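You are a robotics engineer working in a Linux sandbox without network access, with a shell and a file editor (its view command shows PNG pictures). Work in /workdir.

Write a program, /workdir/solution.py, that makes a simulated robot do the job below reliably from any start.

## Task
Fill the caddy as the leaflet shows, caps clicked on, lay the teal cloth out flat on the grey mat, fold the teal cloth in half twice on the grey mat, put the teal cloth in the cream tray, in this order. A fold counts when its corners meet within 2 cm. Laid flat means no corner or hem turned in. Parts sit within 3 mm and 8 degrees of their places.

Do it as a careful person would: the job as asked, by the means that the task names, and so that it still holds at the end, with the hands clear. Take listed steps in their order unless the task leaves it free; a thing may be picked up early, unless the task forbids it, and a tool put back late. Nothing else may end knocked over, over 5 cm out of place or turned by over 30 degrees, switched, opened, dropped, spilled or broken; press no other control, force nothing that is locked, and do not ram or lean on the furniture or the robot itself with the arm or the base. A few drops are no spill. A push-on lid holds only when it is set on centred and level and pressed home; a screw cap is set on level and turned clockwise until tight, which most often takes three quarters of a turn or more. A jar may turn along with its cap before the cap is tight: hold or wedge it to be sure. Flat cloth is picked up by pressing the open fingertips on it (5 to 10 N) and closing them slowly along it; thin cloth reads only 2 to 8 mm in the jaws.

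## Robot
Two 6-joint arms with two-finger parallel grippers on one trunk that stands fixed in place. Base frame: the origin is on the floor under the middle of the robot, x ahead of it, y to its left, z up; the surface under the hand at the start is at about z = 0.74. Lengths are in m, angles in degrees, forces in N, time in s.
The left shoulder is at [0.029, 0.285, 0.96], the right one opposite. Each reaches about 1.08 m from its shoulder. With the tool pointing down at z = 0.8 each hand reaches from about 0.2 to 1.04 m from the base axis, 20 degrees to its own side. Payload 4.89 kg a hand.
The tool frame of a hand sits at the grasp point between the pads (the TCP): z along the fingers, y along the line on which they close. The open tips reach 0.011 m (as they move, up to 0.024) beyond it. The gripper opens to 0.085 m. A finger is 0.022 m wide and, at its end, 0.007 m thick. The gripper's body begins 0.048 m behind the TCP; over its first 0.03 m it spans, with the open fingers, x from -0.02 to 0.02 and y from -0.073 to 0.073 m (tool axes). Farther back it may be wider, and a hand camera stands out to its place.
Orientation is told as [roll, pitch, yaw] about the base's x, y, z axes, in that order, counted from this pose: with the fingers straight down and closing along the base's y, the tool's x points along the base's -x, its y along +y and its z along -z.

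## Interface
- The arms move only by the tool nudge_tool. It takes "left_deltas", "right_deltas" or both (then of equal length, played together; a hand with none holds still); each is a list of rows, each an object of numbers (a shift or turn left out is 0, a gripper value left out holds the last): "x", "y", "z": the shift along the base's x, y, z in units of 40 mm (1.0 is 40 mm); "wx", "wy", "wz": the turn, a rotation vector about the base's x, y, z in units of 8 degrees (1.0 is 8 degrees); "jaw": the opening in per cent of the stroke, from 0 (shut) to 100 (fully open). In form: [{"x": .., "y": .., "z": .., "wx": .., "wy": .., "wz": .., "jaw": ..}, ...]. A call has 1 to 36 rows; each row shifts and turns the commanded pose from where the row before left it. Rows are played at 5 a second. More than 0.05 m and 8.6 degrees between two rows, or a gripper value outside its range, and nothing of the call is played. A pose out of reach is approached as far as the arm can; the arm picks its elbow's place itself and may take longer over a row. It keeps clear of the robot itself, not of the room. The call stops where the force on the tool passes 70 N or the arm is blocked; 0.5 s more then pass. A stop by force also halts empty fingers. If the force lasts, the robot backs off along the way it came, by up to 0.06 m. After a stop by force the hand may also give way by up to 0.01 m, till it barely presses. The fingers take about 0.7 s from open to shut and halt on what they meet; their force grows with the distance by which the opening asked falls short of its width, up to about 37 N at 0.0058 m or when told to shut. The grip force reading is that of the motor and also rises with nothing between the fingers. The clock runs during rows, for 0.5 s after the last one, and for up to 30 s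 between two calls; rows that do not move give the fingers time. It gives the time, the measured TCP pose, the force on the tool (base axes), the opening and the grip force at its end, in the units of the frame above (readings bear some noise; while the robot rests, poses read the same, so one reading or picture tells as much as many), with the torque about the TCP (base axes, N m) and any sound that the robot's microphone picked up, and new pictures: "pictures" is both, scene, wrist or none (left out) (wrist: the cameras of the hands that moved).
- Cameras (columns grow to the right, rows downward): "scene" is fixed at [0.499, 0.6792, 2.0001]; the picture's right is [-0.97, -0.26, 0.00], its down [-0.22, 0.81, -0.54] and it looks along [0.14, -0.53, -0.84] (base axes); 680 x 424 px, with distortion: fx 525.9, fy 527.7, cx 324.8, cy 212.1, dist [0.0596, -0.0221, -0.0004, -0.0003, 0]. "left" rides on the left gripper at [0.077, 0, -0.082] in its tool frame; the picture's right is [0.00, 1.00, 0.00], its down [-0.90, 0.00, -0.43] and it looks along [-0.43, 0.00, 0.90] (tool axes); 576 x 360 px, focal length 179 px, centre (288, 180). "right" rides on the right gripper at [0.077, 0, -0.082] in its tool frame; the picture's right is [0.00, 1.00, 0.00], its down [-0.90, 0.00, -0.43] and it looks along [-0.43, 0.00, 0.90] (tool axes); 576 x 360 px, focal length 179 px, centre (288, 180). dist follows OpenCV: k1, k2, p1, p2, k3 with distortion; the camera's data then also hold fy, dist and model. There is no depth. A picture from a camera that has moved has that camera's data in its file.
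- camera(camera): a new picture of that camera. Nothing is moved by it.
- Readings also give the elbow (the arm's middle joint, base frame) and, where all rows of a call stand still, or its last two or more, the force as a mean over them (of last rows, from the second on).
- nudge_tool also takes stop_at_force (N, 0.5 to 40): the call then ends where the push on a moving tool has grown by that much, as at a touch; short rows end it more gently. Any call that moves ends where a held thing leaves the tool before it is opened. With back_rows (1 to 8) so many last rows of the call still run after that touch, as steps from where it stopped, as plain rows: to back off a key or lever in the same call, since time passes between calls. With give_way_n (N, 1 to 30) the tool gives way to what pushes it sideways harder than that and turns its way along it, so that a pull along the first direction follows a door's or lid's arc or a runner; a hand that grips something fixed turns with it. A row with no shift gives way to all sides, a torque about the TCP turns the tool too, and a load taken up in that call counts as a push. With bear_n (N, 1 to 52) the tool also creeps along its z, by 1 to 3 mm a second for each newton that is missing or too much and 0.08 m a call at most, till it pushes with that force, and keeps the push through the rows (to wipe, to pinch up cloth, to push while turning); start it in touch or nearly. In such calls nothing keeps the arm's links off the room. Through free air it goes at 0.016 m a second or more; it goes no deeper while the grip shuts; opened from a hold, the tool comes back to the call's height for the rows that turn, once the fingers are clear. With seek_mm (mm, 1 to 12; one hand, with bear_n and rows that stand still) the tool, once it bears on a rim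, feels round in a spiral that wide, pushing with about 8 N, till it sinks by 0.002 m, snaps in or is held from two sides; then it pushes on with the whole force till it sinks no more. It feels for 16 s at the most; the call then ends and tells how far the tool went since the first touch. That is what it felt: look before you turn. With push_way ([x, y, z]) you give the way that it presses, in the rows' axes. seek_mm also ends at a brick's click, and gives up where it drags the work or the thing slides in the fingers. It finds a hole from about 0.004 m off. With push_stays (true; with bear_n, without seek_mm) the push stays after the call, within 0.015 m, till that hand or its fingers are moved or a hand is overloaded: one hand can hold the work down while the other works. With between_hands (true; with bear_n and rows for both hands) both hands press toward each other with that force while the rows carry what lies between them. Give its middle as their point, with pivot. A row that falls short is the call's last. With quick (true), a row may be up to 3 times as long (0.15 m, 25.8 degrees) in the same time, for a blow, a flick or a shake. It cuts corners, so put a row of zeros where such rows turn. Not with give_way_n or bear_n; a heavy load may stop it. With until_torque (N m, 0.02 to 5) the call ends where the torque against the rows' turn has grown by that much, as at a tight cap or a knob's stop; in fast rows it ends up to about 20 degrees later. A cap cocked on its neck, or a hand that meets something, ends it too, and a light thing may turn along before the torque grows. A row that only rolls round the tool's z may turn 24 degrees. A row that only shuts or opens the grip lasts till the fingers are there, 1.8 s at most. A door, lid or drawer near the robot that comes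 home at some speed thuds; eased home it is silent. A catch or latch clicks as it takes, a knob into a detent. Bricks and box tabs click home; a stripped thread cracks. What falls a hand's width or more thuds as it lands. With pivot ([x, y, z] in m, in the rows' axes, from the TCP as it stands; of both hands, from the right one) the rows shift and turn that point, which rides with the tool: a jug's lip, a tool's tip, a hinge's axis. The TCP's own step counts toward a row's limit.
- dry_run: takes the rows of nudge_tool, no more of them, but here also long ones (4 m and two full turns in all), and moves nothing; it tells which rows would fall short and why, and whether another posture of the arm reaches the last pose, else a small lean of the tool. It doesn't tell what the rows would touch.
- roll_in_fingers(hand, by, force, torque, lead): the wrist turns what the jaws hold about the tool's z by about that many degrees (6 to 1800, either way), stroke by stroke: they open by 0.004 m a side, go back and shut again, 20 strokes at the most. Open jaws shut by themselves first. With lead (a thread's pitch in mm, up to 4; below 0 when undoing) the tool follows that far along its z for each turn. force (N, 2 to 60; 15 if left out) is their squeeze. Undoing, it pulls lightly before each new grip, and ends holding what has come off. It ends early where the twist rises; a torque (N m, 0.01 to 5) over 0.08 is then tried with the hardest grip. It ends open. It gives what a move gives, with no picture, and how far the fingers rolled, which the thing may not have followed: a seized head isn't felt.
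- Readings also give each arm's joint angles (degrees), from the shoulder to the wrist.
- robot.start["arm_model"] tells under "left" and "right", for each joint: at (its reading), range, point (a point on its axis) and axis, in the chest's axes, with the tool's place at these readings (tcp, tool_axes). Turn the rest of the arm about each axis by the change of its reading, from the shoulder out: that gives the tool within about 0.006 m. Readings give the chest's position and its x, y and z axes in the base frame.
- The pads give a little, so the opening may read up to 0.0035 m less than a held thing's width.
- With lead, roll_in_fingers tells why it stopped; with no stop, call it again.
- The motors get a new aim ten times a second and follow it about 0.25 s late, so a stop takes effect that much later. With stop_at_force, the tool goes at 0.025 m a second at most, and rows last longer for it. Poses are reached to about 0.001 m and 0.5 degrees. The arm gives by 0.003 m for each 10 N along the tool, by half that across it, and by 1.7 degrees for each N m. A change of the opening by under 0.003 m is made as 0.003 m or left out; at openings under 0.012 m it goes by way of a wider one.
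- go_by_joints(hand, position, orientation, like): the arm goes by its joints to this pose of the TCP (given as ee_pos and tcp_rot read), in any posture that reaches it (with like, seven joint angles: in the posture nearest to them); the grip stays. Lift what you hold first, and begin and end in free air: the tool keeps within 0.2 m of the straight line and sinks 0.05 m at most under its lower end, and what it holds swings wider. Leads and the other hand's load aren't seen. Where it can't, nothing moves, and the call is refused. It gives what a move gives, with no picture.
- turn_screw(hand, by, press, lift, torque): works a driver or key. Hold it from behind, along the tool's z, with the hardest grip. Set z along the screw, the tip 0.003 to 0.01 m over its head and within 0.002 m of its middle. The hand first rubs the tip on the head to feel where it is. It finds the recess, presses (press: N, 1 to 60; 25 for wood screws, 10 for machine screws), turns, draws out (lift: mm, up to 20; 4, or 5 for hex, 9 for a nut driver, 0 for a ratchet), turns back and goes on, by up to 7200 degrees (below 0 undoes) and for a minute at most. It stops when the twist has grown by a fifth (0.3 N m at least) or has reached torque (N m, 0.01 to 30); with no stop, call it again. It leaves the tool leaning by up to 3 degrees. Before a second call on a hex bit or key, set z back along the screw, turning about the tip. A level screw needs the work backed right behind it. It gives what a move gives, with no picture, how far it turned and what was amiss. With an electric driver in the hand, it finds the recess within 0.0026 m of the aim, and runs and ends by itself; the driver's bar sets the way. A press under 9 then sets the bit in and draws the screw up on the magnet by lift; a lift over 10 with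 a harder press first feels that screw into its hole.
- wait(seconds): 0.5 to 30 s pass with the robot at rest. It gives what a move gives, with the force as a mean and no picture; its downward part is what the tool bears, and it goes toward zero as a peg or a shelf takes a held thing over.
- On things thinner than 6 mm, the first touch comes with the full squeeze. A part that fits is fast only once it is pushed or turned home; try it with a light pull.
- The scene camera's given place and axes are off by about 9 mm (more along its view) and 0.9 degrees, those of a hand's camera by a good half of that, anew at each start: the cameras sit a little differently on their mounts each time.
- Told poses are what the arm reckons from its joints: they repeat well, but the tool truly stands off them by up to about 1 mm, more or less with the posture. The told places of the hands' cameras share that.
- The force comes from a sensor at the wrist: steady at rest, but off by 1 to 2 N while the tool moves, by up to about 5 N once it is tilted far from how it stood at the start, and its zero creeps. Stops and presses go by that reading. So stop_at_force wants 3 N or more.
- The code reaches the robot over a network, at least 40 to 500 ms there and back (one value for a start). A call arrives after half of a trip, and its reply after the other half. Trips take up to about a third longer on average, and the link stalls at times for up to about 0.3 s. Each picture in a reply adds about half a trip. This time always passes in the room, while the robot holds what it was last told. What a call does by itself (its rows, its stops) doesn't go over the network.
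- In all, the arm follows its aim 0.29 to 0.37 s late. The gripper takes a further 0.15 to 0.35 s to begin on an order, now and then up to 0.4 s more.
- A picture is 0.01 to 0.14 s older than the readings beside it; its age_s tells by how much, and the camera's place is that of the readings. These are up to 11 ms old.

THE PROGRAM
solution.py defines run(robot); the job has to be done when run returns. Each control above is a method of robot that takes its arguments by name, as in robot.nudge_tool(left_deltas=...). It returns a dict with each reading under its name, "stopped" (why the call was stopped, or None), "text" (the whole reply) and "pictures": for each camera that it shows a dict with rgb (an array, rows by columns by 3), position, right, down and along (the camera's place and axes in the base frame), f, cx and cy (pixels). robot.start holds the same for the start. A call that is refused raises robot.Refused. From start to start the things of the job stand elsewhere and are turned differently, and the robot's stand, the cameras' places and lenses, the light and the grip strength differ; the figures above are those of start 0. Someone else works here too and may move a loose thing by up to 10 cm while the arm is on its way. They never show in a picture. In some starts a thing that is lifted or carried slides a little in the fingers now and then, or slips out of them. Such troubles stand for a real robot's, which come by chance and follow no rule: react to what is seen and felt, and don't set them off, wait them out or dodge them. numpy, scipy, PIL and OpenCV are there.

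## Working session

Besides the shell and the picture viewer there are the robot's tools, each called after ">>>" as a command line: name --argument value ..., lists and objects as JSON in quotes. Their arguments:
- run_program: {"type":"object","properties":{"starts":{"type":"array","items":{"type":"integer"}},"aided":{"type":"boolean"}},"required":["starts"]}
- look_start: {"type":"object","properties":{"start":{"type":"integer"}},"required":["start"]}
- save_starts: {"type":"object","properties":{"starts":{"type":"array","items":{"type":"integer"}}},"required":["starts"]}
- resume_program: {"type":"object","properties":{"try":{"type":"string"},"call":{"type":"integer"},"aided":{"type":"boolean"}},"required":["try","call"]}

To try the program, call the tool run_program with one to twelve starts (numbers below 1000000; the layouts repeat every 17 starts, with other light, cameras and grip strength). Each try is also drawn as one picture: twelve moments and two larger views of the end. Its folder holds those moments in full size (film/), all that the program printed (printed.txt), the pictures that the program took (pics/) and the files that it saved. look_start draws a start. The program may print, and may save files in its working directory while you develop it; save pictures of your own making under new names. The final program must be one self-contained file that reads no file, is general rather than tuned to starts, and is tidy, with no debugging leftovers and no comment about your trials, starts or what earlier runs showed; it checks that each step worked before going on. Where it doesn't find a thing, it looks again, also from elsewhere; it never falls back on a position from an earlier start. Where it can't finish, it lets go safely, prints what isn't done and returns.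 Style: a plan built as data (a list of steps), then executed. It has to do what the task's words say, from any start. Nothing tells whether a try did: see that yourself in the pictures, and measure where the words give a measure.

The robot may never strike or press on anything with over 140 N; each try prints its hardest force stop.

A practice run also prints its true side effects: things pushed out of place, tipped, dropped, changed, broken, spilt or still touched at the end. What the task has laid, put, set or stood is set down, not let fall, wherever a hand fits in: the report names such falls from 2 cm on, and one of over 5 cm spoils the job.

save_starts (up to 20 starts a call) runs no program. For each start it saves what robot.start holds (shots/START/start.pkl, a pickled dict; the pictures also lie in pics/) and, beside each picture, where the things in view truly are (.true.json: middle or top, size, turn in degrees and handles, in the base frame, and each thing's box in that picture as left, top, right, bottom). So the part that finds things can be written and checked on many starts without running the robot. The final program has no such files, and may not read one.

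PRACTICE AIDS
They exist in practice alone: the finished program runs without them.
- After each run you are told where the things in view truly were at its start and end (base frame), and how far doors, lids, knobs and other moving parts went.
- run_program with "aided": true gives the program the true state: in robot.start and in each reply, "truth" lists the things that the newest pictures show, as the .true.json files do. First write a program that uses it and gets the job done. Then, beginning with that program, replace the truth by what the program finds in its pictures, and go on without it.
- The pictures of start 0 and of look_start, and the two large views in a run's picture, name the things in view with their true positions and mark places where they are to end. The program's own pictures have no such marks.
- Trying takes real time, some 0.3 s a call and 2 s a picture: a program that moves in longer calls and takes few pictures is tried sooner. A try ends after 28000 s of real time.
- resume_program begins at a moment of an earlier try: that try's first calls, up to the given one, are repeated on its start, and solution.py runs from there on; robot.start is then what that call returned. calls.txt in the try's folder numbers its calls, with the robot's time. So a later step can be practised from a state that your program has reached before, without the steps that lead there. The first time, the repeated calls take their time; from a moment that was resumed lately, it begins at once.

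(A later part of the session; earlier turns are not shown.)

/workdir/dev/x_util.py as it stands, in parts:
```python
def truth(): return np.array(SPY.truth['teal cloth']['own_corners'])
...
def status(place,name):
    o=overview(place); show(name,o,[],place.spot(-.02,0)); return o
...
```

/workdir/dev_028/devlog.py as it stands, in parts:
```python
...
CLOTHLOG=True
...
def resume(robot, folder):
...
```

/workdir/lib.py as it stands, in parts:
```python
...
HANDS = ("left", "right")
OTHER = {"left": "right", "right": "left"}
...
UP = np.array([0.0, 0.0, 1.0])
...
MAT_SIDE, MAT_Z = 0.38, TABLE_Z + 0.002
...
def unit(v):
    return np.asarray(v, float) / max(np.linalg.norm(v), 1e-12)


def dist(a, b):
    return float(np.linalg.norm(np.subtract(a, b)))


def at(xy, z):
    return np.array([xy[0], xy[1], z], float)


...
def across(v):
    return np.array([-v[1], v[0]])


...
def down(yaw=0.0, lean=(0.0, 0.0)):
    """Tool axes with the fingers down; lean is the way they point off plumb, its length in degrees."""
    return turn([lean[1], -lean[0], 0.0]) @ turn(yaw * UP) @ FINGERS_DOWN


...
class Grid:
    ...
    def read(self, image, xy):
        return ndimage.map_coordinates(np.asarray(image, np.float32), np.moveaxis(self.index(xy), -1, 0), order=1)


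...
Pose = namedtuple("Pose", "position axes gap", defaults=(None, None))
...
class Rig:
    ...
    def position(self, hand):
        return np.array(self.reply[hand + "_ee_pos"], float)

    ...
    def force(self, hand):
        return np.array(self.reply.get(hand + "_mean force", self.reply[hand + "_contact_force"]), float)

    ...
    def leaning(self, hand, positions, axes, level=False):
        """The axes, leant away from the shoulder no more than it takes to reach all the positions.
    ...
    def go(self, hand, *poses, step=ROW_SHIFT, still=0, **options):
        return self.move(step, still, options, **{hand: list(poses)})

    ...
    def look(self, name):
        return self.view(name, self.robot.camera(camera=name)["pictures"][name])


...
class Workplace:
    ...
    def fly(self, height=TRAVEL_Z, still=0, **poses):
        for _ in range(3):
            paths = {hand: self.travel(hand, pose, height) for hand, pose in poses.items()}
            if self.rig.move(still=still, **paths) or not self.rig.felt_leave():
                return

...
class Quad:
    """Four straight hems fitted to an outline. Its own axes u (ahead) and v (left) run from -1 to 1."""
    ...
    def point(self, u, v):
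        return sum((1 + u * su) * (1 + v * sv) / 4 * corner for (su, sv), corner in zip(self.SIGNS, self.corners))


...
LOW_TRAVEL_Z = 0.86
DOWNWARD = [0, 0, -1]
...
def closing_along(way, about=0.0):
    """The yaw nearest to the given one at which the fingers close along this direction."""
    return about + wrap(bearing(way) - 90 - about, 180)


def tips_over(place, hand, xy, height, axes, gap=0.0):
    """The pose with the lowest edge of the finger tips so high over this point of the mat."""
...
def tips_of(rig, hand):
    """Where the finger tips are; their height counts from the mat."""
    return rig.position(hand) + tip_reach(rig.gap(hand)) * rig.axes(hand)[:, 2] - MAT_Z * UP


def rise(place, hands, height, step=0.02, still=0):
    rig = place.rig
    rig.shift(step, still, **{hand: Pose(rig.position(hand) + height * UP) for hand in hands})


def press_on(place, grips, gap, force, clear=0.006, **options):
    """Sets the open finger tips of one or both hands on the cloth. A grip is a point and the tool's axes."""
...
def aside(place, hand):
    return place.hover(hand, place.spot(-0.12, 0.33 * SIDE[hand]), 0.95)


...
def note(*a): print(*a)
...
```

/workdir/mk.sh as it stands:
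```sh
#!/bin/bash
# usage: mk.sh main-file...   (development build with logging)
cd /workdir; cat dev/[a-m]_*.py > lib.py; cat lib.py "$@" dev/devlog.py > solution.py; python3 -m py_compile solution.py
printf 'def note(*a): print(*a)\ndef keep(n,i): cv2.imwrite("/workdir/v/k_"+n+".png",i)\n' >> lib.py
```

```bash
cd /workdir && cat dev/j_fold.py dev/k_tray.py dev/x_util.py dev/devlog.py dev/x_f4.py dev/x_f5.py dev/x_s2.py dev/x_caddy.py; cat lg.sh sheet.py
```

```text
# ---------------------------------------------------------------- folding the cloth

SPLAY = 25
TURN = 60


def facing(angle, splay=0.0, tilt=0.0):
    """Tool axes for two hands that hold a fold between them: cameras outward, fingers closing across the fold."""
    return {hand: turn(at(heading(angle + 90), 0) * -tilt) @ down(angle - 90 * SIDE[hand],
                                                                  -SIDE[hand] * splay * heading(angle + 90))
            for hand in HANDS}


def fold_along(place, spots, gap, splay, angle, end):
    """Lifts the cloth by the line between two spots, so that it hangs doubled, and lays it down facing this way
    with that line at the given end. The half that was nearer to the robot comes to lie underneath."""
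    middle, width = sum(spots.values()) / 2, dist(*spots.values())
    first, way = bearing(spots["left"] - spots["right"]) - 90, heading(angle)
    place.fly(**{hand: tips_over(place, hand, middle + SIDE[hand] * 0.14 * heading(first + 90), 0.15, axes)
                 for hand, axes in facing(first, splay).items()})
    pinch_both(place, {hand: (spots[hand], axes) for hand, axes in facing(first, splay).items()}, gap)
    handpics(place, 'pin')  #DEV
    start = end + 0.18 * way
    carry(place, abreast(place, middle, first, width, 0.175, facing(first, splay)),
          *(abreast(place, middle + share * (start - middle), first + share * (angle - first), width, 0.165,
                    facing(first + share * (angle - first), splay)) for share in (0.5, 1.0)), step=0.02, still=1)
    handpics(place, 'hang'); errors(angle)  #DEV
    carry(place, abreast(place, end + 0.04 * way, angle, width, 0.03, facing(angle, splay, 20 - splay / 2)), step=0.015)
    errors(angle)  #DEV
    carry(place, abreast(place, end + 0.025 * way, angle, width, 0.008 + splay / 6000, facing(angle, splay, 30 - splay / 2)),
          abreast(place, end, angle, width, 0.008 + splay / 6000, facing(angle, splay, 30 - splay / 2)), step=0.008, still=1)
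    errors(angle)  #DEV
    release(place, *HANDS, gap=0.026)


def fold_turn(place):
    """How the first fold is turned, so that the hand that is nearer to the mat has the farther way."""
    return place.mat.yaw + (TURN if place.mat.centre[1] < 0.03 else -TURN)


def fold_once(place):
    quad = Quad(overview(place), place.mat.yaw)
    spots = {hand: quad.point(0, SIDE[hand] * (1 - 0.04 / quad.width)) for hand in HANDS}
    angle = fold_turn(place)
    fold_along(place, spots, 0.04, 0, angle, place.spot(FLAT_AHEAD, 0.0) - 0.075 * heading(angle))
    outline = overview(place)
    quad = Quad(outline, angle)
    note('quad', quad.sides, round(quad.ragged, 4), round(quad.skew, 1), round(quad.yaw), quad.centre - place.mat.centre)  #DEV
    show('fold1', outline, quad.corners, place.spot(-.02, 0)); errors(angle)  #DEV
    if abs(quad.length - CLOTH_SIDE / 2) > 0.02 or abs(quad.width - CLOTH_SIDE) > 0.03:
        raise Lost("the first fold is askew")


def bare_lower_hem(place, hand, xy, inward, axes, gap, by):
    """Slides the upper hem back a little, since a pinch takes only the layer that the finger tips lie on."""
    rig = place.rig
    press_on(place, {hand: (xy, axes)}, gap, 6)
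    rig.go(hand, Pose(rig.position(hand) + at(by * inward, 0)), step=0.004, still=2, bear_n=6, push_way=DOWNWARD)
    rise(place, [hand], 0.03)


def fold_again(place):
    angle = fold_turn(place)
    outline = overview(place)
    quad = Quad(outline, angle)
    out = heading(quad.yaw)
    opener = "left" if angle > place.mat.yaw else "right"
    axes = facing(quad.yaw - 90 * SIDE[opener], SPLAY)
    lip = 0.011 * np.cos(np.radians(SPLAY))
    hems, fold = outline.edge(quad.centre, out), outline.edge(quad.centre, -out)
    if RETREAT:
        bare_lower_hem(place, OTHER[opener], fold + 0.04 * out, -out, facing(quad.yaw - 90 * SIDE[opener])[OTHER[opener]], 0.046, RETREAT)
        outline = overview(place)
        show('bare', outline, [hems], place.spot(-.02, 0)); errors(angle)  #DEV
        note('retreat', (hems - outline.edge(quad.centre, out)) @ out)  #DEV
        hems, fold = outline.edge(quad.centre, out), outline.edge(quad.centre, -out)
    spots = {opener: hems - (INSIDE + lip) * out, OTHER[opener]: fold + 0.018 * out}
    fold_along(place, {hand: spots[hand] for hand in HANDS}, 0.046, SPLAY, place.mat.yaw, place.spot(-0.1, 0.0))
    outline = overview(place)
    quad = Quad(outline, place.mat.yaw)
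    note('quad', quad.sides, round(quad.ragged, 4), round(quad.skew, 1), round(quad.yaw), quad.centre - place.mat.centre)  #DEV
    show('fold2', outline, quad.corners, place.spot(-.02, 0)); errors(place.mat.yaw)  #DEV


# ---------------------------------------------------------------- putting the cloth in the tray

TRAY_SIDE, TRAY_INSIDE, TRAY_RIM_Z = 0.21, 0.2, TABLE_Z + 0.022
BEARER = "left"


def see_tray(views, grid):
    centre, yaw, contrast = square_search(grid, overhead(views, grid, "cream", (TABLE_Z + TRAY_RIM_Z) / 2), TRAY_SIDE, 0.015)
    see_tray.contrast = contrast  #DEV
    return Square(centre, yaw) if contrast > 0.45 else None


def find_tray(place):
    views = []
    for ahead, left, z in ((0.06, 0.3, 0.98), (0.02, 0.45, 1.0), (-0.1, 0.36, 1.05), (0.0, 0.1, 1.05)):
        views.append(place.look_from(BEARER, place.hover(BEARER, place.spot(ahead, left), z, gap=0.0)))
        tray = see_tray(views, place.grid(0.003))
        if tray and len(views) > 1:
            return tray
    raise Failed("the cream tray is not to be seen")


def towing(start, facing_out, stops):
    """Points along a smooth way through the stops, and how a cloth that is drawn along it by its edge faces at each."""
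    line = np.vstack([start] + [np.linspace(a, b, int(dist(a, b) / 0.002) + 2)[1:] for a, b in zip([start] + stops, stops)])
    line = ndimage.gaussian_filter1d(line, 10, axis=0, mode="nearest")
    tail, angles = start - TOW_LENGTH * heading(facing_out), [facing_out]
    for xy in line:
        angles.append(angles[-1] + wrap(bearing(xy - tail) - angles[-1]))
        tail = xy - TOW_LENGTH * heading(angles[-1])
    return list(zip(line, angles[1:]))[::-5][::-1]


TOW_LENGTH = 0.09


def put_in_tray(place):
    rig = place.rig
    tray = find_tray(place)
    note('tray', tray, see_tray.contrast, SPY.truth.get('cream tray'))  #DEV
    outline = overview(place)
    quad = Quad(outline, place.mat.yaw)
    out = -heading(quad.yaw)
    place.fly(**{OTHER[BEARER]: aside(place, OTHER[BEARER])})

    def inside(left):
        return tray.centre + frame(tray.yaw) @ [-0.005, left]

    axes = rig.leaning(BEARER, [at(inside(left) - [0.012, 0], MAT_Z + 0.08) for left in (-0.2, 0.05)], down(tray.yaw), True)

    def held(angle):
        return turn(at(heading(angle + 90), 0) * LEAN) @ turn((angle - 90 - tray.yaw) * UP) @ axes

    if not scoop(place, {BEARER: (outline.edge(quad.centre, out), out)}, {BEARER: held(quad.yaw + 180)}, TRAVEL):
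        raise Lost("the folded cloth can't be taken")
    handpics(place, 'pin'); errors(quad.yaw)  #DEV
    here = tips_of(rig, BEARER)[:2]
    way = towing(here, quad.yaw + 180, [place.spot(-0.12, 0.06), place.spot(-0.06, 0.13), place.spot(0.04, 0.13), inside(-0.2), inside(0.055)])
    for k in range(0, len(way), 10):
        path = []
        for xy, angle in way[k:k + 10]:
            left = (xy - tray.centre) @ heading(tray.yaw + 90)
            path.append(tips_over(place, BEARER, xy, np.interp(left, [-0.2, -0.14, -0.06, 0.05], [0.035, 0.06, 0.05, 0.014]), held(angle)))
        rig.go(BEARER, *path, still=1)
        rig.look(BEARER); errors(angle + 180); scenepic(place, 'tow', xy=xy)  #DEV
    release(place, BEARER, gap=0.04)
    outline = look_at_cloth(place, BEARER, tray.centre - [0.08, 0], 0.95)
    show('tray', outline); errors(tray.yaw - 90); scenepic(place, 'end', xy=tray.centre)  #DEV


def truth(): return np.array(SPY.truth['teal cloth']['own_corners'])
def held(place):
    if 'teal cloth' not in SPY.truth: return None
    c=truth()-MAT_Z*UP; out={}
    for h in HANDS:
        if place.rig.gap(h)<.01:
            d=np.linalg.norm(c-tips_of(place.rig,h),axis=1); out[h[0]]=(int(d.argmin()),int(d.min()*1000))
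    return out
def handpics(place,name):
    ims=[np.clip(place.rig.look(h).raw[90:290,188:388,::-1],0,255).astype(np.uint8) for h in HANDS]
    keep(name,np.vstack([cv2.resize(i,(400,400))[100:300] for i in ims]))
def scenepic(place,name,z=.8,xy=None):
    v=place.rig.look('scene'); u,w=v.project(at(place.spot(0,0) if xy is None else xy,z)).astype(int)
    keep(name,cv2.resize(np.clip(v.raw[max(w-100,0):w+100,max(u-100,0):u+100,::-1],0,255).astype(np.uint8),(400,400),interpolation=cv2.INTER_CUBIC))
def crop(place,h,name,label=''):
    im=cv2.resize(np.clip(place.rig.look(h).raw[100:280,198:378,::-1],0,255).astype(np.uint8),(400,400),interpolation=cv2.INTER_CUBIC)
    cv2.putText(im,label,(2,394),0,.7,(255,255,0),2); keep(name,im)
def status(place,name):
    o=overview(place); show(name,o,[],place.spot(-.02,0)); return o
def plough(place,h,edge,out,gap,lean0,lean1,fixed,force=8,outside=.004,about=0,tilt=0):
    """outer finger's pad starts `outside` beyond the edge; fixed=1: inner finger stays, 0: symmetric"""
    rig=place.rig; yaw=closing_along(out,about)
    def pose(g,lean):
        ax=turn(at(out,0)*tilt)@down(yaw,-lean*out); s=np.sign(ax[:2,1]@out)
        pad=edge+(outside-(gap-g)*(1+fixed)/2)*out
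        tip=at(pad,MAT_Z)+.007*np.sin(np.radians(lean))*UP+.011*abs(ax[2,0])*UP
        return Pose(tip-s*ax[:,1]*g/2-tip_reach(g)*ax[:,2],ax,g)
    p=pose(gap,lean0)
    place.fly(LOW_TRAVEL_Z,**{h:p._replace(position=p.position+.035*UP)})
    rig.shift(.015,1,**{h:p._replace(position=p.position+.006*UP)})
    rig.play({h:[{}]*5},bear_n=force,push_way=DOWNWARD)
    dz=rig.position(h)[2]-p.position[2]; note('press',round(dz*1000,1),rig.force(h),rig.reply[h+'_moment'])
    path=[pose(g,l) for g,l in zip(np.linspace(gap,0,11)[1:],np.linspace(lean0,lean1,11)[1:])]
    path=[q._replace(position=at(q.position,rig.position(h)[2]+q.position[2]-p.position[2])) for q in path]
    rig.go(h,*path,still=2,bear_n=force,push_way=DOWNWARD)
    rig.shift(.008,2,**{h:Pose(rig.position(h)+.016*UP,gap=0.0)})
    return rig.gap(h)
def errors(angle):
    c=truth(); loc=(c[:,:2]-c[:,:2].mean(0))@frame(angle)
    note('ERR',[(int(round(1000*a)),int(round(1000*b)),round(1000*(z-MAT_Z),1)) for (a,b),z in zip(loc,c[:,2])])

import pickle as _pickle, time as _time, traceback as _tb, builtins as _bi, sys as _sys
class _Spy:
    def __init__(s, robot):
        s._r=robot; s.start=robot.start; s.Refused=robot.Refused; s.n=0; s.f=open('log.pkl','wb'); s.t=open('log.txt','w'); s.truth={}
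        s._put(('start',{},robot.start))
    def _put(s,e):
        name,k,r=e; r=dict(r)
        for t in r.get('truth',[]): s.truth[t['name']+('_top' if 'top' in t else '')]=t
        if r.get('pictures'):
            r['pictures']={c:{**{a:b for a,b in p.items() if a!='rgb'},'png':cv2.imencode('.png',np.asarray(p['rgb']))[1]} for c,p in r['pictures'].items()}
        _pickle.dump((name,k,r),s.f); s.f.flush()
    def note(s,*a):
        with np.printoptions(precision=4,suppress=True): _bi.print('#',s.n,*a,file=s.t,flush=True)
    def __getattr__(s,name):
        fn=getattr(s._r,name)
        def call(**k):
            r=fn(**k); s.n+=1; s._put((name,k,r))
            who=_sys._getframe(1); names=[]
            while who and len(names)<7: names.append(who.f_code.co_name); who=who.f_back
            names=[n for n in names if n not in('play','move','go','look','run','_run','<module>','<listcomp>','<genexpr>')][:2]
            line=f"{s.n} {r.get('time','')} {name[:5]} {'<'.join(names)} {k.get('camera','')}"
            for h in('left','right'):
                if h+'_deltas' in k or (name=='wait'): line+=f" {h[0].upper()} {r[h+'_ee_pos']} {r[h+'_tcp_rot']} F{r.get(h+'_mean force',r[h+'_contact_force'])} g{r[h+'_finger_gap']} {r[h+'_grasp_force']}"
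            known=('time','left_','right_','chest','left joints','right joints','taken')
            line+=' '+' | '.join(l.replace('the force on the tool changed by as much as was asked; the commanded pose now lies on the row','TOUCH@').split('@')[0][:150] for l in r['text'].split('\n') if not l.startswith(known+('stops so far','hardest')))
            c=[t for t in r.get('truth',[]) if t['name']=='teal cloth']
            if c and CLOTHLOG: line+=f"\n      cloth {c[0]['own_corners']} {c[0]['lies_open']} {c[0]['top_z']}"
            _bi.print(line,file=s.t,flush=True)
            return r
        return call
CLOTHLOG=True
SPY=None
def note(*a):
    if SPY: SPY.note(*a)
    else: _bi.print(*a)
def keep(name,img):
    if SPY: cv2.imwrite(f'{SPY.n:04d}_{name}.png',img)
_run=run
def run(robot):
    global SPY
    SPY=_Spy(robot); t=_time.time()
    try: _run(SPY)
    except Exception: note(_tb.format_exc()); _bi.print('CRASH',_tb.format_exc()[-400:])
    _bi.print('real',round(_time.time()-t))
def resume(robot, folder):
    import os
    L=[]
    with open('/workdir/runs/'+folder+'/log.pkl','rb') as f:
        while len(L)<60:
            try: e=_pickle.load(f)
            except Exception: break
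            for p in (e[2].get('pictures') or {}).values():
                if 'png' in p: p['rgb']=cv2.imdecode(p.pop('png'),1)
            L.append(e)
    class Fake:
        start=L[0][2]; n=0
        def __getattr__(s,name):
            def call(**k):
                s.n+=1; return L[s.n][2]
            return call
    place=Workplace(Fake()); get_bearings(place)
    place.rig.robot=robot; place.rig.reply=robot.wait(seconds=0.5)
    return place
def cloth_truth(place,name='scene'):
    place.rig.look(name); t=SPY.truth['teal cloth']; return np.array(t['own_corners'])
RETREAT,INSIDE=0.022,0.003
def run(robot):
    global CLOTHLOG; CLOTHLOG=False
    place=resume(robot,'026_start0'); rig=place.rig
    fold_again(place)
LEAN,TRAVEL=2,.036
def run(robot):
    global CLOTHLOG; CLOTHLOG=False
    place=resume(robot,'026_start0'); rig=place.rig
    put_in_tray(place)
def run(robot):
    global CLOTHLOG
    CLOTHLOG=False
    place=Workplace(robot); rig=place.rig
    get_bearings(place)
    lay_flat(place)
    fold_once(place)
    fold_again(place)
def run(robot):
    global CLOTHLOG; CLOTHLOG=False
    place=Workplace(robot)
    get_bearings(place)
    survey(place,None)
    measure_caddy(place)
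    for t in BOTTLES.values(): set_in_socket(place,t)
    for c in CAPS: put_cap_on(place,c)
    for t in TOOLS: set_in_socket(place,t)
#!/bin/bash
# lg.sh dir pattern width
grep -E "$2" $1/log.txt | sed 's/<_run_code//g;s/_run_code//;s/<_run_module_as_main//;s/np.float64//g;s/ nudge / /' | cut -c1-${3:-200}
import sys,glob,logs
import cv2,numpy as np
# sheet.py RUN pattern cols size [starts] : one row (or more) per start
n=int(sys.argv[1]); pat=sys.argv[2]; cols=int(sys.argv[3]); sz=int(sys.argv[4]); only=sys.argv[5:]
ims=[]; flow=pat.endswith('+'); pat=pat.rstrip('+')
for d in logs.runs(n):
    s=d.split('start')[-1]
    if only and s not in only: continue
    fs=sorted(f for p in pat.split(',') for f in glob.glob(d+'/[0-9][0-9][0-9][0-9]_'+p+'.png'))
    for f in fs:
        im=cv2.imread(f); k=sz/max(im.shape[:2]); im=cv2.resize(im,None,fx=k,fy=k,interpolation=cv2.INTER_AREA); t=np.zeros((sz,sz,3),np.uint8); t[:im.shape[0],:im.shape[1]]=im[:sz,:sz]
        cv2.putText(t,s+' '+f.split('/')[-1][:-4].lstrip('0'),(2,11),0,.4,(0,255,255)); ims.append(t)
    while len(ims)%cols and not flow: ims.append(np.zeros((sz,sz,3),np.uint8))
while len(ims)%cols: ims.append(np.zeros((sz,sz,3),np.uint8))
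cv2.imwrite('v/a.png',np.vstack([np.hstack(ims[i:i+cols]) for i in range(0,len(ims),cols)]))
```

```bash
cd /workdir && nproc && for d in runs/026_start*; do echo "== $d"; grep -E "TRUE laid|LOST|# [0-9]+ hem" $d/log.txt | sed 's/np.float64//g' | cut -c1-110 | awk '{printf "%s | ", $0} END {print ""}' | sed 's/TRUE laid//g; s/# //g' | cut -c1-900; done
```

```text
2
== runs/026_start0
18  0.0229 0.27 [77, 123, 155, 68, 196, 57] [27 -1 -1 -1] 0.791 | 102  0.0871 1.0 [288, 298, 290, 296, 415, 413] [6 3 1 1] 0.752 | 115  0.0877 1.0 [290, 297, 291, 296, 416, 413] [5 3 1 1] 0.75 | 
== runs/026_start1
18  0.0193 0.2 [88, 130, 189, 33, 216, 69] [24 -1  3 40] 0.834 | 280 LOST the cloth doesn't hang out to its length | 288  0.02 0.24 [117, 33, 173, 62, 133, 155] [ 1 31  3 15] 0.794 | 432 LOST the cloth doesn't hang out to its length | 440  0.0202 0.24 [243, 175, 45, 60, 67, 203] [ 7 18 15 30] 0.804 | 543  0.0842 0.94 [289, 282, 289, 275, 408, 394] [ 7 14 12  1] 0.756 | 556  0.0865 0.97 [290, 284, 289, 281, 415, 394] [ 3 14 11  1] 0.756 | 
== runs/026_start11
18  0.0209 0.26 [71, 120, 145, 51, 190, 38] [14 -1 -1 16] 0.791 | 162 LOST the cloth doesn't hang out to its length | 170  0.0151 0.17 [91, 44, 51, 173, 131, 83] [ 1  1 24  1] 0.815 | 268  0.0852 0.97 [264, 273, 278, 287, 417, 359] [ 1 27  7 10] 0.769 | 268 hem | 306  0.0746 0.85 [228, 291, 242, 246, 402, 304] [ 4  7  1 11] 0.768 | 306 hem | 315 LOST the cloth slipped from the fingers | 323  0.0189 0.22 [91, 76, 105, 132, 30, 62] [ 8 22 12 23] 0.794 | 467 LOST the cloth doesn't hang out to its length | 475  0.0151 0.18 [38, 77, 78, 95, 115, 71] [1 1 1 4] 0.801 | 634  0.0823 0.93 [210, 260, 281, 280, 413, 304] [ 1 11 10  8] 0.763 | 634 hem | 664  0.0853 0.96 [281, 292, 278, 288, 410, 395] [12 12  1  6] 0.754 | 677  0.0863 0.98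 [283, 292, 280, 291, 415, 395] [ 9 10  1  5] 0.755 | 
== runs/026_start15
18  0.0243 0.28 [74, 161, 204, 47, 228, 62] [29 -1  5  3] 0.793 | 168 LOST the cloth doesn't hang out to its length | 176  0.0269 0.3 [177, 66, 205, 49, 207, 183] [ 9 45  2 20] 0.798 | 320 LOST the cloth doesn't hang out to its length | 328  0.0376 0.41 [154, 60, 167, 165, 115, 223] [ 1 19 37 31] 0.783 | 414  0.086 0.98 [287, 272, 273, 270, 391, 388] [1 1 1 1] 0.756 | 427  0.0791 0.9 [239, 258, 289, 289, 396, 360] [1 1 1 1] 0.767 | 427 hem | 464  0.0837 0.95 [263, 270, 287, 288, 405, 377] [12 14 11 11] 0.757 | 477  0.0836 0.95 [253, 270, 292, 288, 404, 374] [11 14 11 10] 0.757 | 490  0.0835 0.95 [273, 272, 259, 287, 404, 366] [11 13 11  9] 0.765 | 490 hem | 528  0.0824 0.95 [288, 292, 255, 291, 405, 390] [1 1 1 1] 0.764 | 541  0.0804 0.92 [256, 268, 289, 290, 401, 377] [1 1 1 1] 0.766 | 554  0.0845 0.96 [262, 271, 293, 291, 407, 381] [1 1 1 1] 0.761 | 554 hem | 561 LOST the cloth slipped
== runs/026_start16
18  0.0208 0.2 [78, 114, 169, 47, 191, 71] [ 6 -1  3  7] 0.823 | 176  0.0884 1.0 [289, 293, 289, 290, 415, 406] [ 1  1  1 14] 0.756 | 189  0.0885 1.0 [289, 293, 289, 290, 415, 406] [ 1  1  1 14] 0.756 | 
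== runs/026_start2
18  0.0195 0.23 [75, 139, 186, 69, 204, 51] [24 -1  0  2] 0.799 | 123  0.0853 0.98 [270, 284, 285, 288, 408, 388] [13  1  1  1] 0.755 | 136  0.0868 0.99 [272, 285, 290, 291, 413, 391] [12  1  1  1] 0.754 | 
== runs/026_start3
18  0.0198 0.18 [90, 100, 152, 43, 189, 58] [ 4 -1  0 23] 0.817 | 206  0.0879 1.0 [292, 294, 290, 289, 413, 410] [ 3  1  1 11] 0.753 | 219  0.0881 1.0 [294, 294, 291, 289, 415, 410] [ 4  1  1 11] 0.753 | 
== runs/026_start4
18  0.017 0.18 [80, 94, 139, 30, 170, 50] [28 -1  2 23] 0.835 | 172  0.0702 0.78 [264, 149, 270, 277, 291, 374] [1 1 1 1] 0.763 | 172 hem | 203  0.0673 0.77 [271, 191, 284, 215, 312, 372] [4 1 1 1] 0.763 | 203 hem | 210 LOST the hand is held up | 217  0.0347 0.41 [174, 210, 282, 124, 192, 292] [21  1  1  1] 0.778 | 361 LOST the cloth doesn't hang out to its length | 369  0.0146 0.16 [35, 55, 39, 42, 61, 17] [ 2  1 35 12] 0.809 | 522  0.0795 0.89 [285, 282, 288, 232, 403, 363] [ 7 10  1  9] 0.763 | 535  0.0838 0.94 [285, 288, 287, 246, 399, 383] [ 6 10  1  7] 0.755 | 535 hem | 566  0.0853 0.98 [285, 278, 288, 282, 406, 394] [ 6 10  1 12] 0.754 | 579  0.0861 0.98 [285, 280, 287, 284, 408, 395] [ 9 10  1 15] 0.757 | 
== runs/026_start5
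18  0.0181 0.19 [83, 85, 134, 52, 168, 58] [ 2 -1 -1 18] 0.808 | 103  0.0737 0.84 [296, 254, 264, 289, 408, 370] [5 1 6 1] 0.762 | 103 hem | 116 LOST the hand is held up | 123  0.0372 0.44 [241, 79, 261, 272, 302, 190] [1 3 2 2] 0.785 | 276  0.0867 0.98 [281, 279, 297, 290, 415, 395] [ 1 21  1  1] 0.763 | 289  0.0872 0.98 [279, 278, 296, 293, 415, 395] [ 1 21  1  1] 0.763 | 
== runs/026_start6
18  0.0218 0.27 [84, 105, 141, 66, 181, 70] [29 -1 -1 -1] 0.792 | 103  0.0875 1.0 [292, 295, 291, 295, 415, 413] [6 1 1 1] 0.752 | 116  0.0878 1.0 [292, 295, 292, 295, 415, 414] [6 1 1 1] 0.752 | 
== runs/026_start8
18  0.0178 0.21 [73, 117, 186, 13, 189, 72] [ 9 -1  4 19] 0.819 | 205  0.0868 1.0 [284, 285, 284, 280, 411, 389] [ 8 10 10 14] 0.756 | 218  0.0873 1.0 [285, 284, 284, 281, 412, 389] [ 7 10 10 14] 0.756 | 
== runs/026_start9
18  0.0182 0.17 [78, 72, 117, 45, 150, 54] [15 -1 -1 37] 0.826 | 154  0.0877 1.0 [283, 298, 290, 283, 407, 408] [14  1  2 11] 0.756 | 167  0.088 1.0 [285, 299, 291, 285, 411, 409] [14  1  2 11] 0.756 | 
```

```bash
cd /workdir && grep -l quick dev/x_*.py; python3 - <<'E'
import glob,cv2,numpy as np
ims=[]
for s in (0,1,11,15,16,2,3,4,5,6,8,9):
    fs=sorted(glob.glob(f'runs/026_start{s}/[0-9]*_laid.png'))
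    im=cv2.imread(fs[-1]); cv2.putText(im,str(s),(2,14),0,.6,(0,255,255),2); ims.append(im)
cv2.imwrite('v/a.png',np.vstack([np.hstack(ims[i:i+4]) for i in range(0,12,4)]))
E
```

```text
(no output)
```

View /workdir/v/a.png

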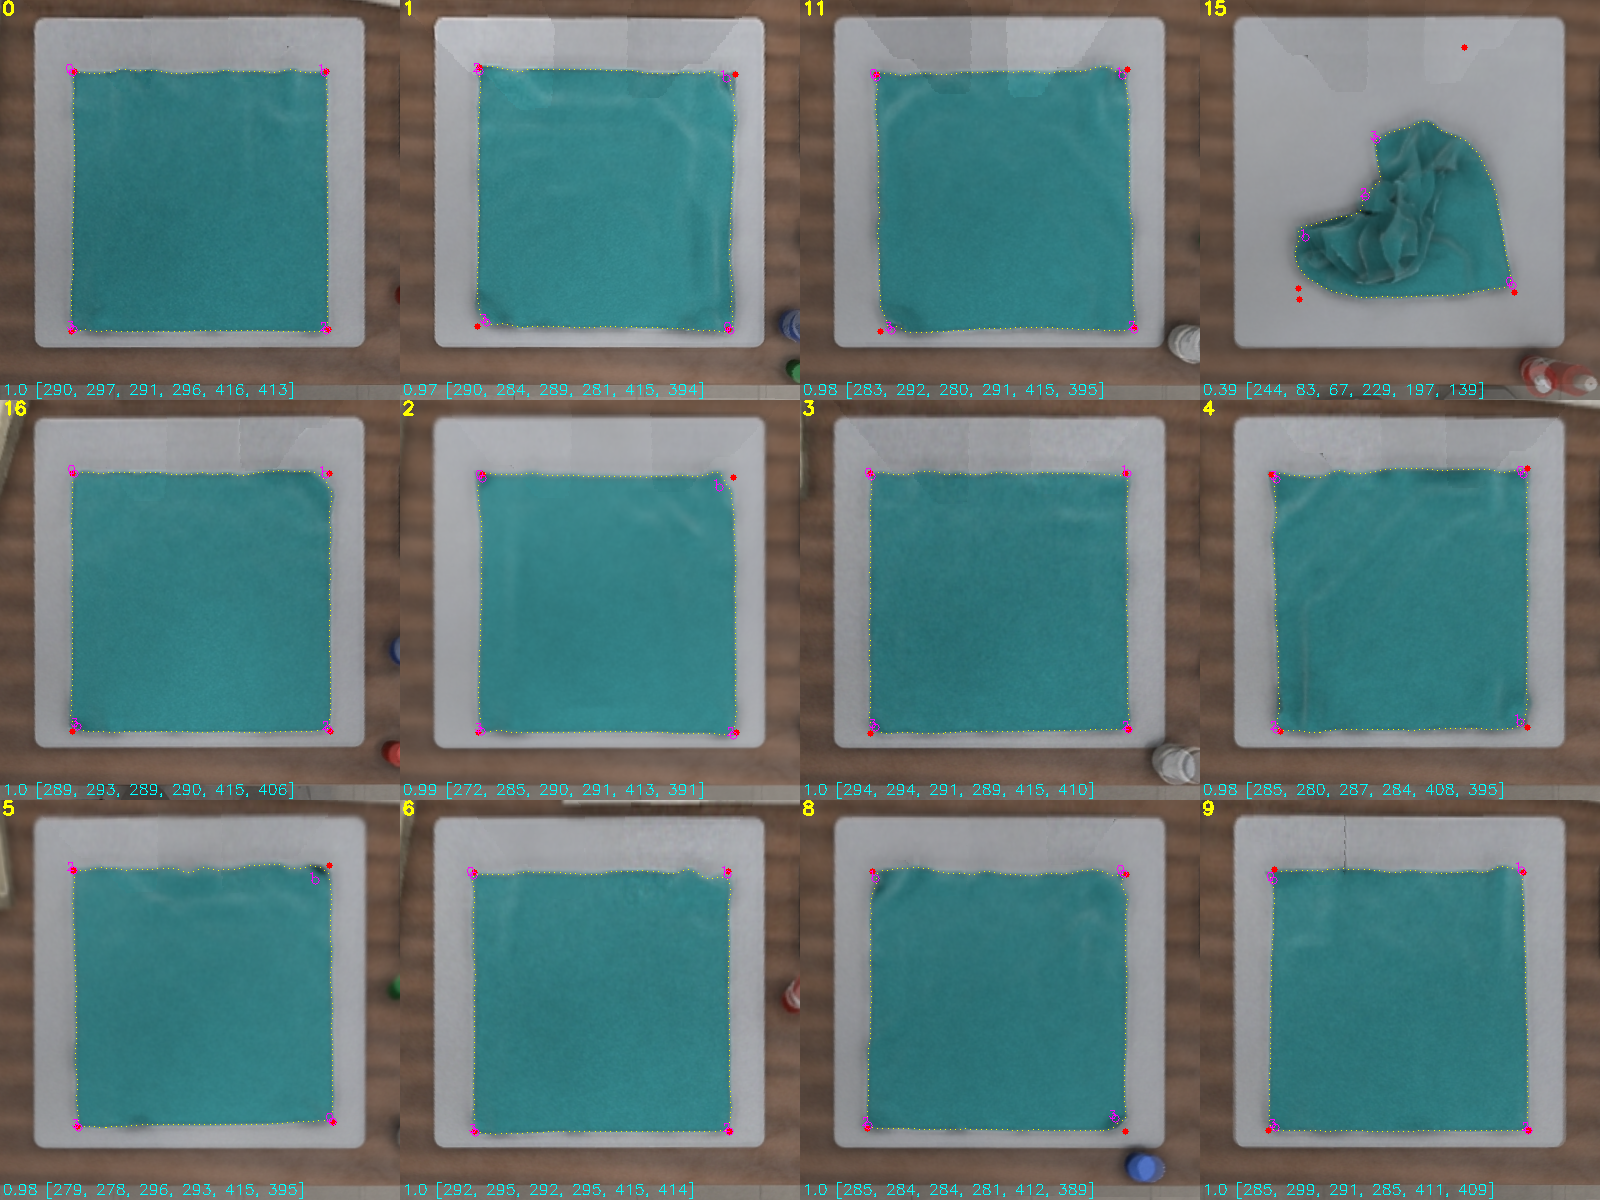

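```bash
cd /workdir && cat > dev/x_i1.py <<'E'
def zs(place,name):
    place.rig.look('scene'); c=truth(); d=[int(1000*dist(c[i],c[j])) for i,j in ((0,1),(1,2),(2,3),(3,0),(0,2),(1,3))]
    note('Z',name,d,np.round((c[:,2]-MAT_Z)*1000,1),np.round((c[:,:2]-place.mat.centre)*1000).astype(int).tolist())
def stroke(place,quad,u,v,force,lean=0,pin=True,gap=0.0,hover=None):
    rig=place.rig; hand='left' if v>0 else 'right'; other=OTHER[hand]
    corner=quad.point(u,v); way=unit(corner-quad.centre)
    if pin: press_on(place,{other:(quad.centre-.07*way,down(closing_along(across(way))))},.05,14,push_stays=True)
    else: place.fly(**{other:aside(place,other)})
    axes=down(closing_along(way),-lean*way)
    if hover is None:
        press_on(place,{hand:(corner-.055*way,axes)},gap,force)
        note('pressed',tips_of(rig,hand),rig.force(hand))
        rig.go(hand,Pose(rig.position(hand)+at(.045*way,0)),step=.004,bear_n=force,push_way=DOWNWARD)
        note('mid',tips_of(rig,hand),rig.force(hand),rig.force(other)); zs(place,'mid')
        rig.go(hand,Pose(rig.position(hand)+at(.025*way,0)),step=.004,bear_n=force,push_way=DOWNWARD)
    else:
        p=tips_over(place,hand,corner-.055*way,hover,axes,gap)
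        place.fly(LOW_TRAVEL_Z,**{hand:Pose(p.position+.03*UP,p.axes,gap)}); rig.go(hand,p,step=.01,still=1)
        rig.go(hand,Pose(p.position+at(.045*way,0)),step=.004); note('mid',tips_of(rig,hand),rig.force(hand)); zs(place,'mid')
        rig.go(hand,Pose(p.position+at(.07*way,0)),step=.004)
    rise(place,HANDS if pin else [hand],.05)
    zs(place,f'after {u} {v} f{force} l{lean} pin{pin} h{hover}')
def run(robot):
    global CLOTHLOG; CLOTHLOG=False
    place=resume(robot,'026_start8'); rig=place.rig
    o=status(place,'a'); quad=Quad(o,place.mat.yaw); zs(place,'start')
    stroke(place,quad,-1,-1,2)
    stroke(place,quad,1,1,0,pin=False,hover=.002)
    stroke(place,quad,-1,1,5,lean=25)
    stroke(place,quad,1,-1,5)
    o=status(place,'b'); zs(place,'end')
E
./mk.sh dev/x_util.py dev/x_i1.py
```

```text
(no output)
```

>>> resume_program --try "026_start8" --call 218 --aided true

```text
start 8: the program ran to its end; ended at 526 s after 38 calls; force stops 0; side effects: none; picture: runs/034_start8/film.png
truly, at the start (base frame, m): screen spray bottle middle [0.785, -0.343, 0.782], turned -62.0 degrees; alcohol bottle middle [0.856, -0.514, 0.777], turned 78.0 degrees; lens polish bottle middle [0.646, -0.267, 0.773], turned -85.0 degrees; swab tube middle [0.712, -0.507, 0.767], turned 25.0 degrees; air blower middle [0.697, -0.333, 0.781], turned 85.0 degrees; lens brush middle [0.766, -0.425, 0.775], turned 35.0 degrees; cleaning putty pot middle [0.773, -0.256, 0.761], turned 165.0 degrees; blue bottle cap middle [0.628, -0.136, 0.75], turned -42.0 degrees; red bottle cap middle [0.638, -0.411, 0.75], turned -86.0 degrees; green bottle cap middle [0.777, -0.557, 0.75], turned 3.0 degrees; teal cloth middle [0.698, 0.256, 0.763], its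 own corners [[0.655, 0.339, 0.751], [0.707, 0.288, 0.741], [0.795, 0.211, 0.746], [0.652, 0.33, 0.761]], 21% lying open; grey mat top [0.833, 0.015, 0.742], turned -90.0 degrees; cream tray top [0.995, 0.37, 0.744], turned -91.0 degrees; cleaning caddy middle [0.916, -0.325, 0.75], turned -90.0 degrees
truly, at the end (base frame, m): screen spray bottle middle [0.785, -0.343, 0.782], turned -62.0 degrees; alcohol bottle middle [0.856, -0.514, 0.777], turned 78.0 degrees; lens polish bottle middle [0.646, -0.267, 0.773], turned -85.0 degrees; swab tube middle [0.712, -0.507, 0.767], turned 25.0 degrees; air blower middle [0.697, -0.333, 0.781], turned 85.0 degrees; lens brush middle [0.766, -0.425, 0.775], turned 35.0 degrees; cleaning putty pot middle [0.773, -0.256, 0.761], turned 165.0 degrees; blue bottle cap middle [0.621, -0.147, 0.75], turned -31.0 degrees; green bottle cap middle [0.777, -0.557, 0.75], turned 3.0 degrees; teal cloth middle [0.883, 0.084, 0.754], its own corners [[0.906, -0.009, 0.748], [0.949, 0.088, 0.75], [0.727, 0.093, 0.749], [0.859, 0.031, 0.744]], 34% lying open; grey mat top [0.833, 0.015, 0.742], turned -90.0 degrees; cream tray top [0.995, 0.37, 0.744], turned -91.0 degrees; cleaning caddy middle [0.916, -0.325, 0.75], turned -90.0 degrees; leaflet middle [1.178, -0.079, 0.873], turned -92.0 degrees; cream tray middle [0.995, 0.37, 0.751], turned -91.0 degrees
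CRASH ", line 1727, in stroke
    if pin: press_on(place,{other:(quad.centre-.07*way,down(closing_along(across(way))))},.05,14,push_stays=True)
            ~~~~~~~~^^^^^^^^^^^^^^^^^^^^^^^^^^^^^^^^^^^^^^^^^^^^^^^^^^^^^^^^^^^^^^^^^^^^^^^^^^^^^^^^^^^^^^^^^^^^^
  File "solution.py", line 1153, in press_on
    raise Lost("the hand doesn't get to the cloth")
<run_path>.Lost: the hand doesn't get to the cloth

real 118
```

```bash
cd /workdir; ./lg.sh runs/034_start8 "^#" 220; python3 sheet.py 34 'a,b' 2 400
```

```text
# 0 Square(centre=array([0.8324, 0.0144]), yaw=(-0.07551096912509117)) (array([-0.2305, -0.6099]), array([0.4596, 0.5802])) [array([-0.0008, -0.0069,  0.0084, -0.1948,  0.1052,  0.0948]), array([ 0.0059,  0.0036,  0.0102
# 4 TRUE a 0.0874 1.0 [285, 284, 284, 281, 412, 389] [ 7 10 10 14] 0.756
# 5 Z start [285, 284, 284, 281, 412, 389] [ 7. 10. 10. 14.] [[125, -142], [119, 143], [-165, 151], [-156, -133]]
# 11 pressed [ 0.6997 -0.0911  0.0023] [-0.1   0.27  0.48]
# 12 mid [ 0.6685 -0.1217  0.0016] [1.9 2.8 2.8] [-4.3  1.  14.1]
# 13 Z mid [289, 285, 284, 285, 399, 408] [ 7. 10. 11. 16.] [[112, -147], [118, 142], [-167, 139], [-173, -145]]
# 17 Z after -1 -1 f2 l0 pinTrue hNone [261, 266, 267, 271, 332, 413] [ 7.  8. 10. 63.] [[73, -135], [104, 125], [-161, 101], [-192, -159]]
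# 21 mid [0.9447 0.146  0.0002] [-1.9 -3.6  4.4]
# 22 Z mid [107, 222, 145, 61, 206, 107] [5. 9. 7. 2.] [[74, -23], [117, 75], [-105, 79], [27, 17]]
# 25 Z after 1 1 f0 l0 pinFalse h0.002 [106, 222, 145, 61, 206, 106] [6. 8. 7. 2.] [[74, -23], [117, 74], [-105, 79], [27, 17]]
# 31 pressed [0.7023 0.1264 0.002 ] [-0.43  0.88  3.73]
# 32 mid [0.6721 0.158  0.002 ] [ 2.4 -1.6  4.1] [-2.5  0.2 14.4]
# 33 Z mid [106, 222, 145, 61, 206, 106] [6. 8. 7. 2.] [[74, -23], [117, 74], [-105, 79], [27, 17]]
# 37 Z after -1 1 f5 l25 pinTrue hNone [106, 222, 145, 61, 206, 106] [6. 8. 7. 2.] [[74, -23], [117, 74], [-105, 79], [27, 17]]
# 38 Traceback (most recent call last):
```

View /workdir/v/a.png

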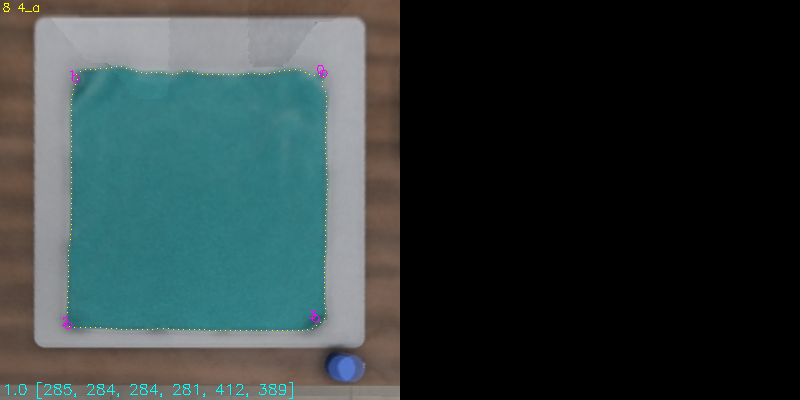

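```bash
cd /workdir && sed -n 1,60p runs/034_start8/log.txt | grep -vE "^#" | sed 's/<_run_code//g' | cut -c1-230 | sed -n 6,22p; ls runs/034_start8/pics | head -20
```

```text
6 465.8 nudge fly<press_on  L [0.8599, 0.064, 0.7975] [0.1, 0.1, 44.1] F[-0.8, -0.2, 0.3] g0.0506 0.1 
7 467.2 nudge shift<press_on  L [0.8603, 0.0657, 0.7691] [0.0, 0.1, 44.1] F[-0.6, 0.0, 0.2] g0.0506 0.1 
8 469.0 nudge press_on<stroke  L [0.8607, 0.065, 0.7641] [0.1, -0.2, 44.5] F[-3.19, 0.64, 10.66] g0.0515 3.6 
9 471.5 nudge fly<press_on  R [0.7002, -0.0917, 0.8021] [-0.3, 0.0, -45.8] F[-0.7, 0.0, -0.3] g0.0 26.4 
10 473.1 nudge shift<press_on  R [0.7001, -0.0919, 0.7717] [0.3, 0.0, -45.8] F[-0.7, 0.6, 0.2] g0.0 26.6 
11 475.0 nudge press_on<stroke  R [0.6996, -0.0912, 0.7681] [0.3, 0.0, -45.8] F[-0.1, 0.27, 0.48] g0.0 26.4 
12 478.2 nudge stroke  R [0.6683, -0.1218, 0.7674] [0.5, -0.1, -45.7] F[1.9, 2.8, 2.8] g0.0 26.6 
13  camer zs<stroke scene 
14 480.7 nudge stroke  R [0.6514, -0.1381, 0.7676] [0.8, -0.1, -45.6] F[5.8, 7.1, 2.2] g0.0 26.6 
15 482.5 nudge shift<rise  L [0.8587, 0.063, 0.8036] [0.1, 0.4, 44.3] F[-2.7, -1.9, 0.3] g0.0506 0.1 R [0.6501, -0.1393, 0.8141] [0.4, 0.0, -45.6] F[2.1, 2.2, -0.5] g0.0 26.6 stopped in row 3 (left hand): the held thing left the t
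16 483.5 nudge shift<rise  L [0.8607, 0.0651, 0.8144] [0.0, 0.4, 44.2] F[-3.0, -2.2, -0.2] g0.0506 0.1 R [0.6514, -0.1386, 0.8179] [0.5, 0.0, -45.6] F[2.6, 2.6, 0.0] g0.0 27.0 
17  camer zs<stroke scene 
18 486.4 nudge fly<stroke  R [0.7117, -0.3154, 0.9502] [0.2, 0.0, 0.2] F[-0.2, 0.6, 0.5] g0.0851 0.0 
19 490.4 nudge fly<stroke  L [0.9201, 0.1223, 0.7982] [0.0, 0.0, -45.9] F[-0.6, 0.1, 0.7] g0.0 26.3 
20 492.3 nudge stroke  L [0.9212, 0.1237, 0.7716] [0.1, 0.0, -45.8] F[-0.5, 1.5, 9.2] g0.0 26.5 
21 495.1 nudge stroke  L [0.9447, 0.1461, 0.766] [-0.2, -0.3, -45.9] F[-1.9, -3.6, 4.4] g0.0 26.5 left hand out of reach, approached as far as the arm can: row 10 (row 10: joint 3 at its end (1 is at the shoulder); short by 0.005 
22  camer zs<stroke scene 
258_right.json
258_right.png
261_left.json
261_left.png
262_right.json
262_right.png
263_scene.json
263_scene.png
271_scene.json
271_scene.png
275_scene.json
275_scene.png
280_scene.json
280_scene.png
283_scene.json
283_scene.png
291_scene.json
291_scene.png
295_scene.json
295_scene.png
```

```bash
cd /workdir && python3 - <<'E'
s=open('dev/x_i1.py').read()
s=s.replace("gap=0.0,hover","gap=0.02,hover").replace("    if hover is None:","    axes=rig.leaning(hand,[at(corner+.03*way,.77),at(corner+.03*way,.82)],axes)\n    if hover is None:")
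s=s.replace("corner-.055*way","corner-.06*way").replace("at(.025*way,0)","at(.035*way,0)").replace("at(.07*way,0)","at(.08*way,0)")
s=s.replace("    zs(place,f'after","    zs(place,f'after").replace("    stroke(place,quad,1,1,0,pin=False,hover=.002)\n    stroke(place,quad,-1,1,5,lean=25)\n    stroke(place,quad,1,-1,5)\n","    stroke(place,quad,-1,1,5,lean=0)\n    stroke(place,quad,1,1,0,pin=True,hover=.003)\n")
open('dev/x_i1.py','w').write(s)
E
./mk.sh dev/x_util.py dev/x_i1.py
```

```text
(no output)
```

>>> resume_program --try "026_start8" --call 218 --aided true

```text
start 8: the program ran to its end; ended at 486 s after 18 calls; force stops 0; side effects: none; picture: runs/035_start8/film.png
truly, at the start (base frame, m): screen spray bottle middle [0.785, -0.343, 0.782], turned -62.0 degrees; alcohol bottle middle [0.856, -0.514, 0.777], turned 78.0 degrees; lens polish bottle middle [0.646, -0.267, 0.773], turned -85.0 degrees; swab tube middle [0.712, -0.507, 0.767], turned 25.0 degrees; air blower middle [0.697, -0.333, 0.781], turned 85.0 degrees; lens brush middle [0.766, -0.425, 0.775], turned 35.0 degrees; cleaning putty pot middle [0.773, -0.256, 0.761], turned 165.0 degrees; blue bottle cap middle [0.628, -0.136, 0.75], turned -42.0 degrees; red bottle cap middle [0.638, -0.411, 0.75], turned -86.0 degrees; green bottle cap middle [0.777, -0.557, 0.75], turned 3.0 degrees; teal cloth middle [0.698, 0.256, 0.763], its own corners [[0.655, 0.339, 0.751], [0.707, 0.288, 0.741], [0.795, 0.211, 0.746], [0.652, 0.33, 0.761]], 21% lying open; grey mat top [0.833, 0.015, 0.742], turned -90.0 degrees; cream tray top [0.995, 0.37, 0.744], turned -91.0 degrees; cleaning caddy middle [0.916, -0.325, 0.75], turned -90.0 degrees
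truly, at the end (base frame, m): screen spray bottle middle [0.785, -0.343, 0.782], turned -62.0 degrees; alcohol bottle middle [0.856, -0.514, 0.777], turned 78.0 degrees; lens polish bottle middle [0.646, -0.267, 0.773], turned -85.0 degrees; swab tube middle [0.712, -0.507, 0.767], turned 25.0 degrees; air blower middle [0.697, -0.333, 0.781], turned 85.0 degrees; cleaning putty pot middle [0.773, -0.256, 0.761], turned 165.0 degrees; blue bottle cap middle [0.613, -0.148, 0.75], turned -38.0 degrees; red bottle cap middle [0.638, -0.411, 0.75], turned -86.0 degrees; green bottle cap middle [0.777, -0.557, 0.75], turned 3.0 degrees; teal cloth middle [0.81, 0.014, 0.744], its own corners [[0.949, -0.132, 0.749], [0.951, 0.157, 0.752], [0.666, 0.157, 0.752], [0.666, -0.129, 0.758]], 98% lying open; grey mat top [0.833, 0.015, 0.742], turned -90.0 degrees; cream tray top [0.995, 0.37, 0.744], turned -91.0 degrees; cleaning caddy middle [0.916, -0.325, 0.75], turned -90.0 degrees; leaflet middle [1.178, -0.079, 0.873], turned -92.0 degrees; cream tray middle [0.995, 0.37, 0.751], turned -91.0 degrees
CRASH ", line 1727, in stroke
    if pin: press_on(place,{other:(quad.centre-.07*way,down(closing_along(across(way))))},.05,14,push_stays=True)
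            ~~~~~~~~^^^^^^^^^^^^^^^^^^^^^^^^^^^^^^^^^^^^^^^^^^^^^^^^^^^^^^^^^^^^^^^^^^^^^^^^^^^^^^^^^^^^^^^^^^^^^
  File "solution.py", line 1153, in press_on
    raise Lost("the hand doesn't get to the cloth")
<run_path>.Lost: the hand doesn't get to the cloth

real 50
```

```bash
cd /workdir; ./lg.sh runs/035_start8 "^# [1-9]" 220; python3 sheet.py 35 'a,b' 2 400
```

```text
# 4 TRUE a 0.0874 1.0 [285, 284, 284, 281, 412, 389] [ 7 10 10 14] 0.756
# 5 Z start [285, 284, 284, 281, 412, 389] [ 7. 10. 10. 14.] [[125, -142], [119, 143], [-165, 151], [-156, -133]]
# 11 pressed [ 0.7043 -0.088   0.0021] [-0.4   0.47  0.19]
# 12 mid [ 0.6728 -0.1185  0.0019] [1.2 2.3 2.6] [-4.6  1.1 14. ]
# 13 Z mid [289, 284, 292, 292, 404, 414] [ 8. 10. 10.  8.] [[117, -146], [119, 143], [-166, 143], [-175, -149]]
# 17 Z after -1 -1 f2 l0 pinTrue hNone [289, 284, 286, 283, 404, 403] [ 7. 10. 10. 16.] [[117, -146], [119, 143], [-166, 143], [-166, -143]]
# 18 Traceback (most recent call last):
```

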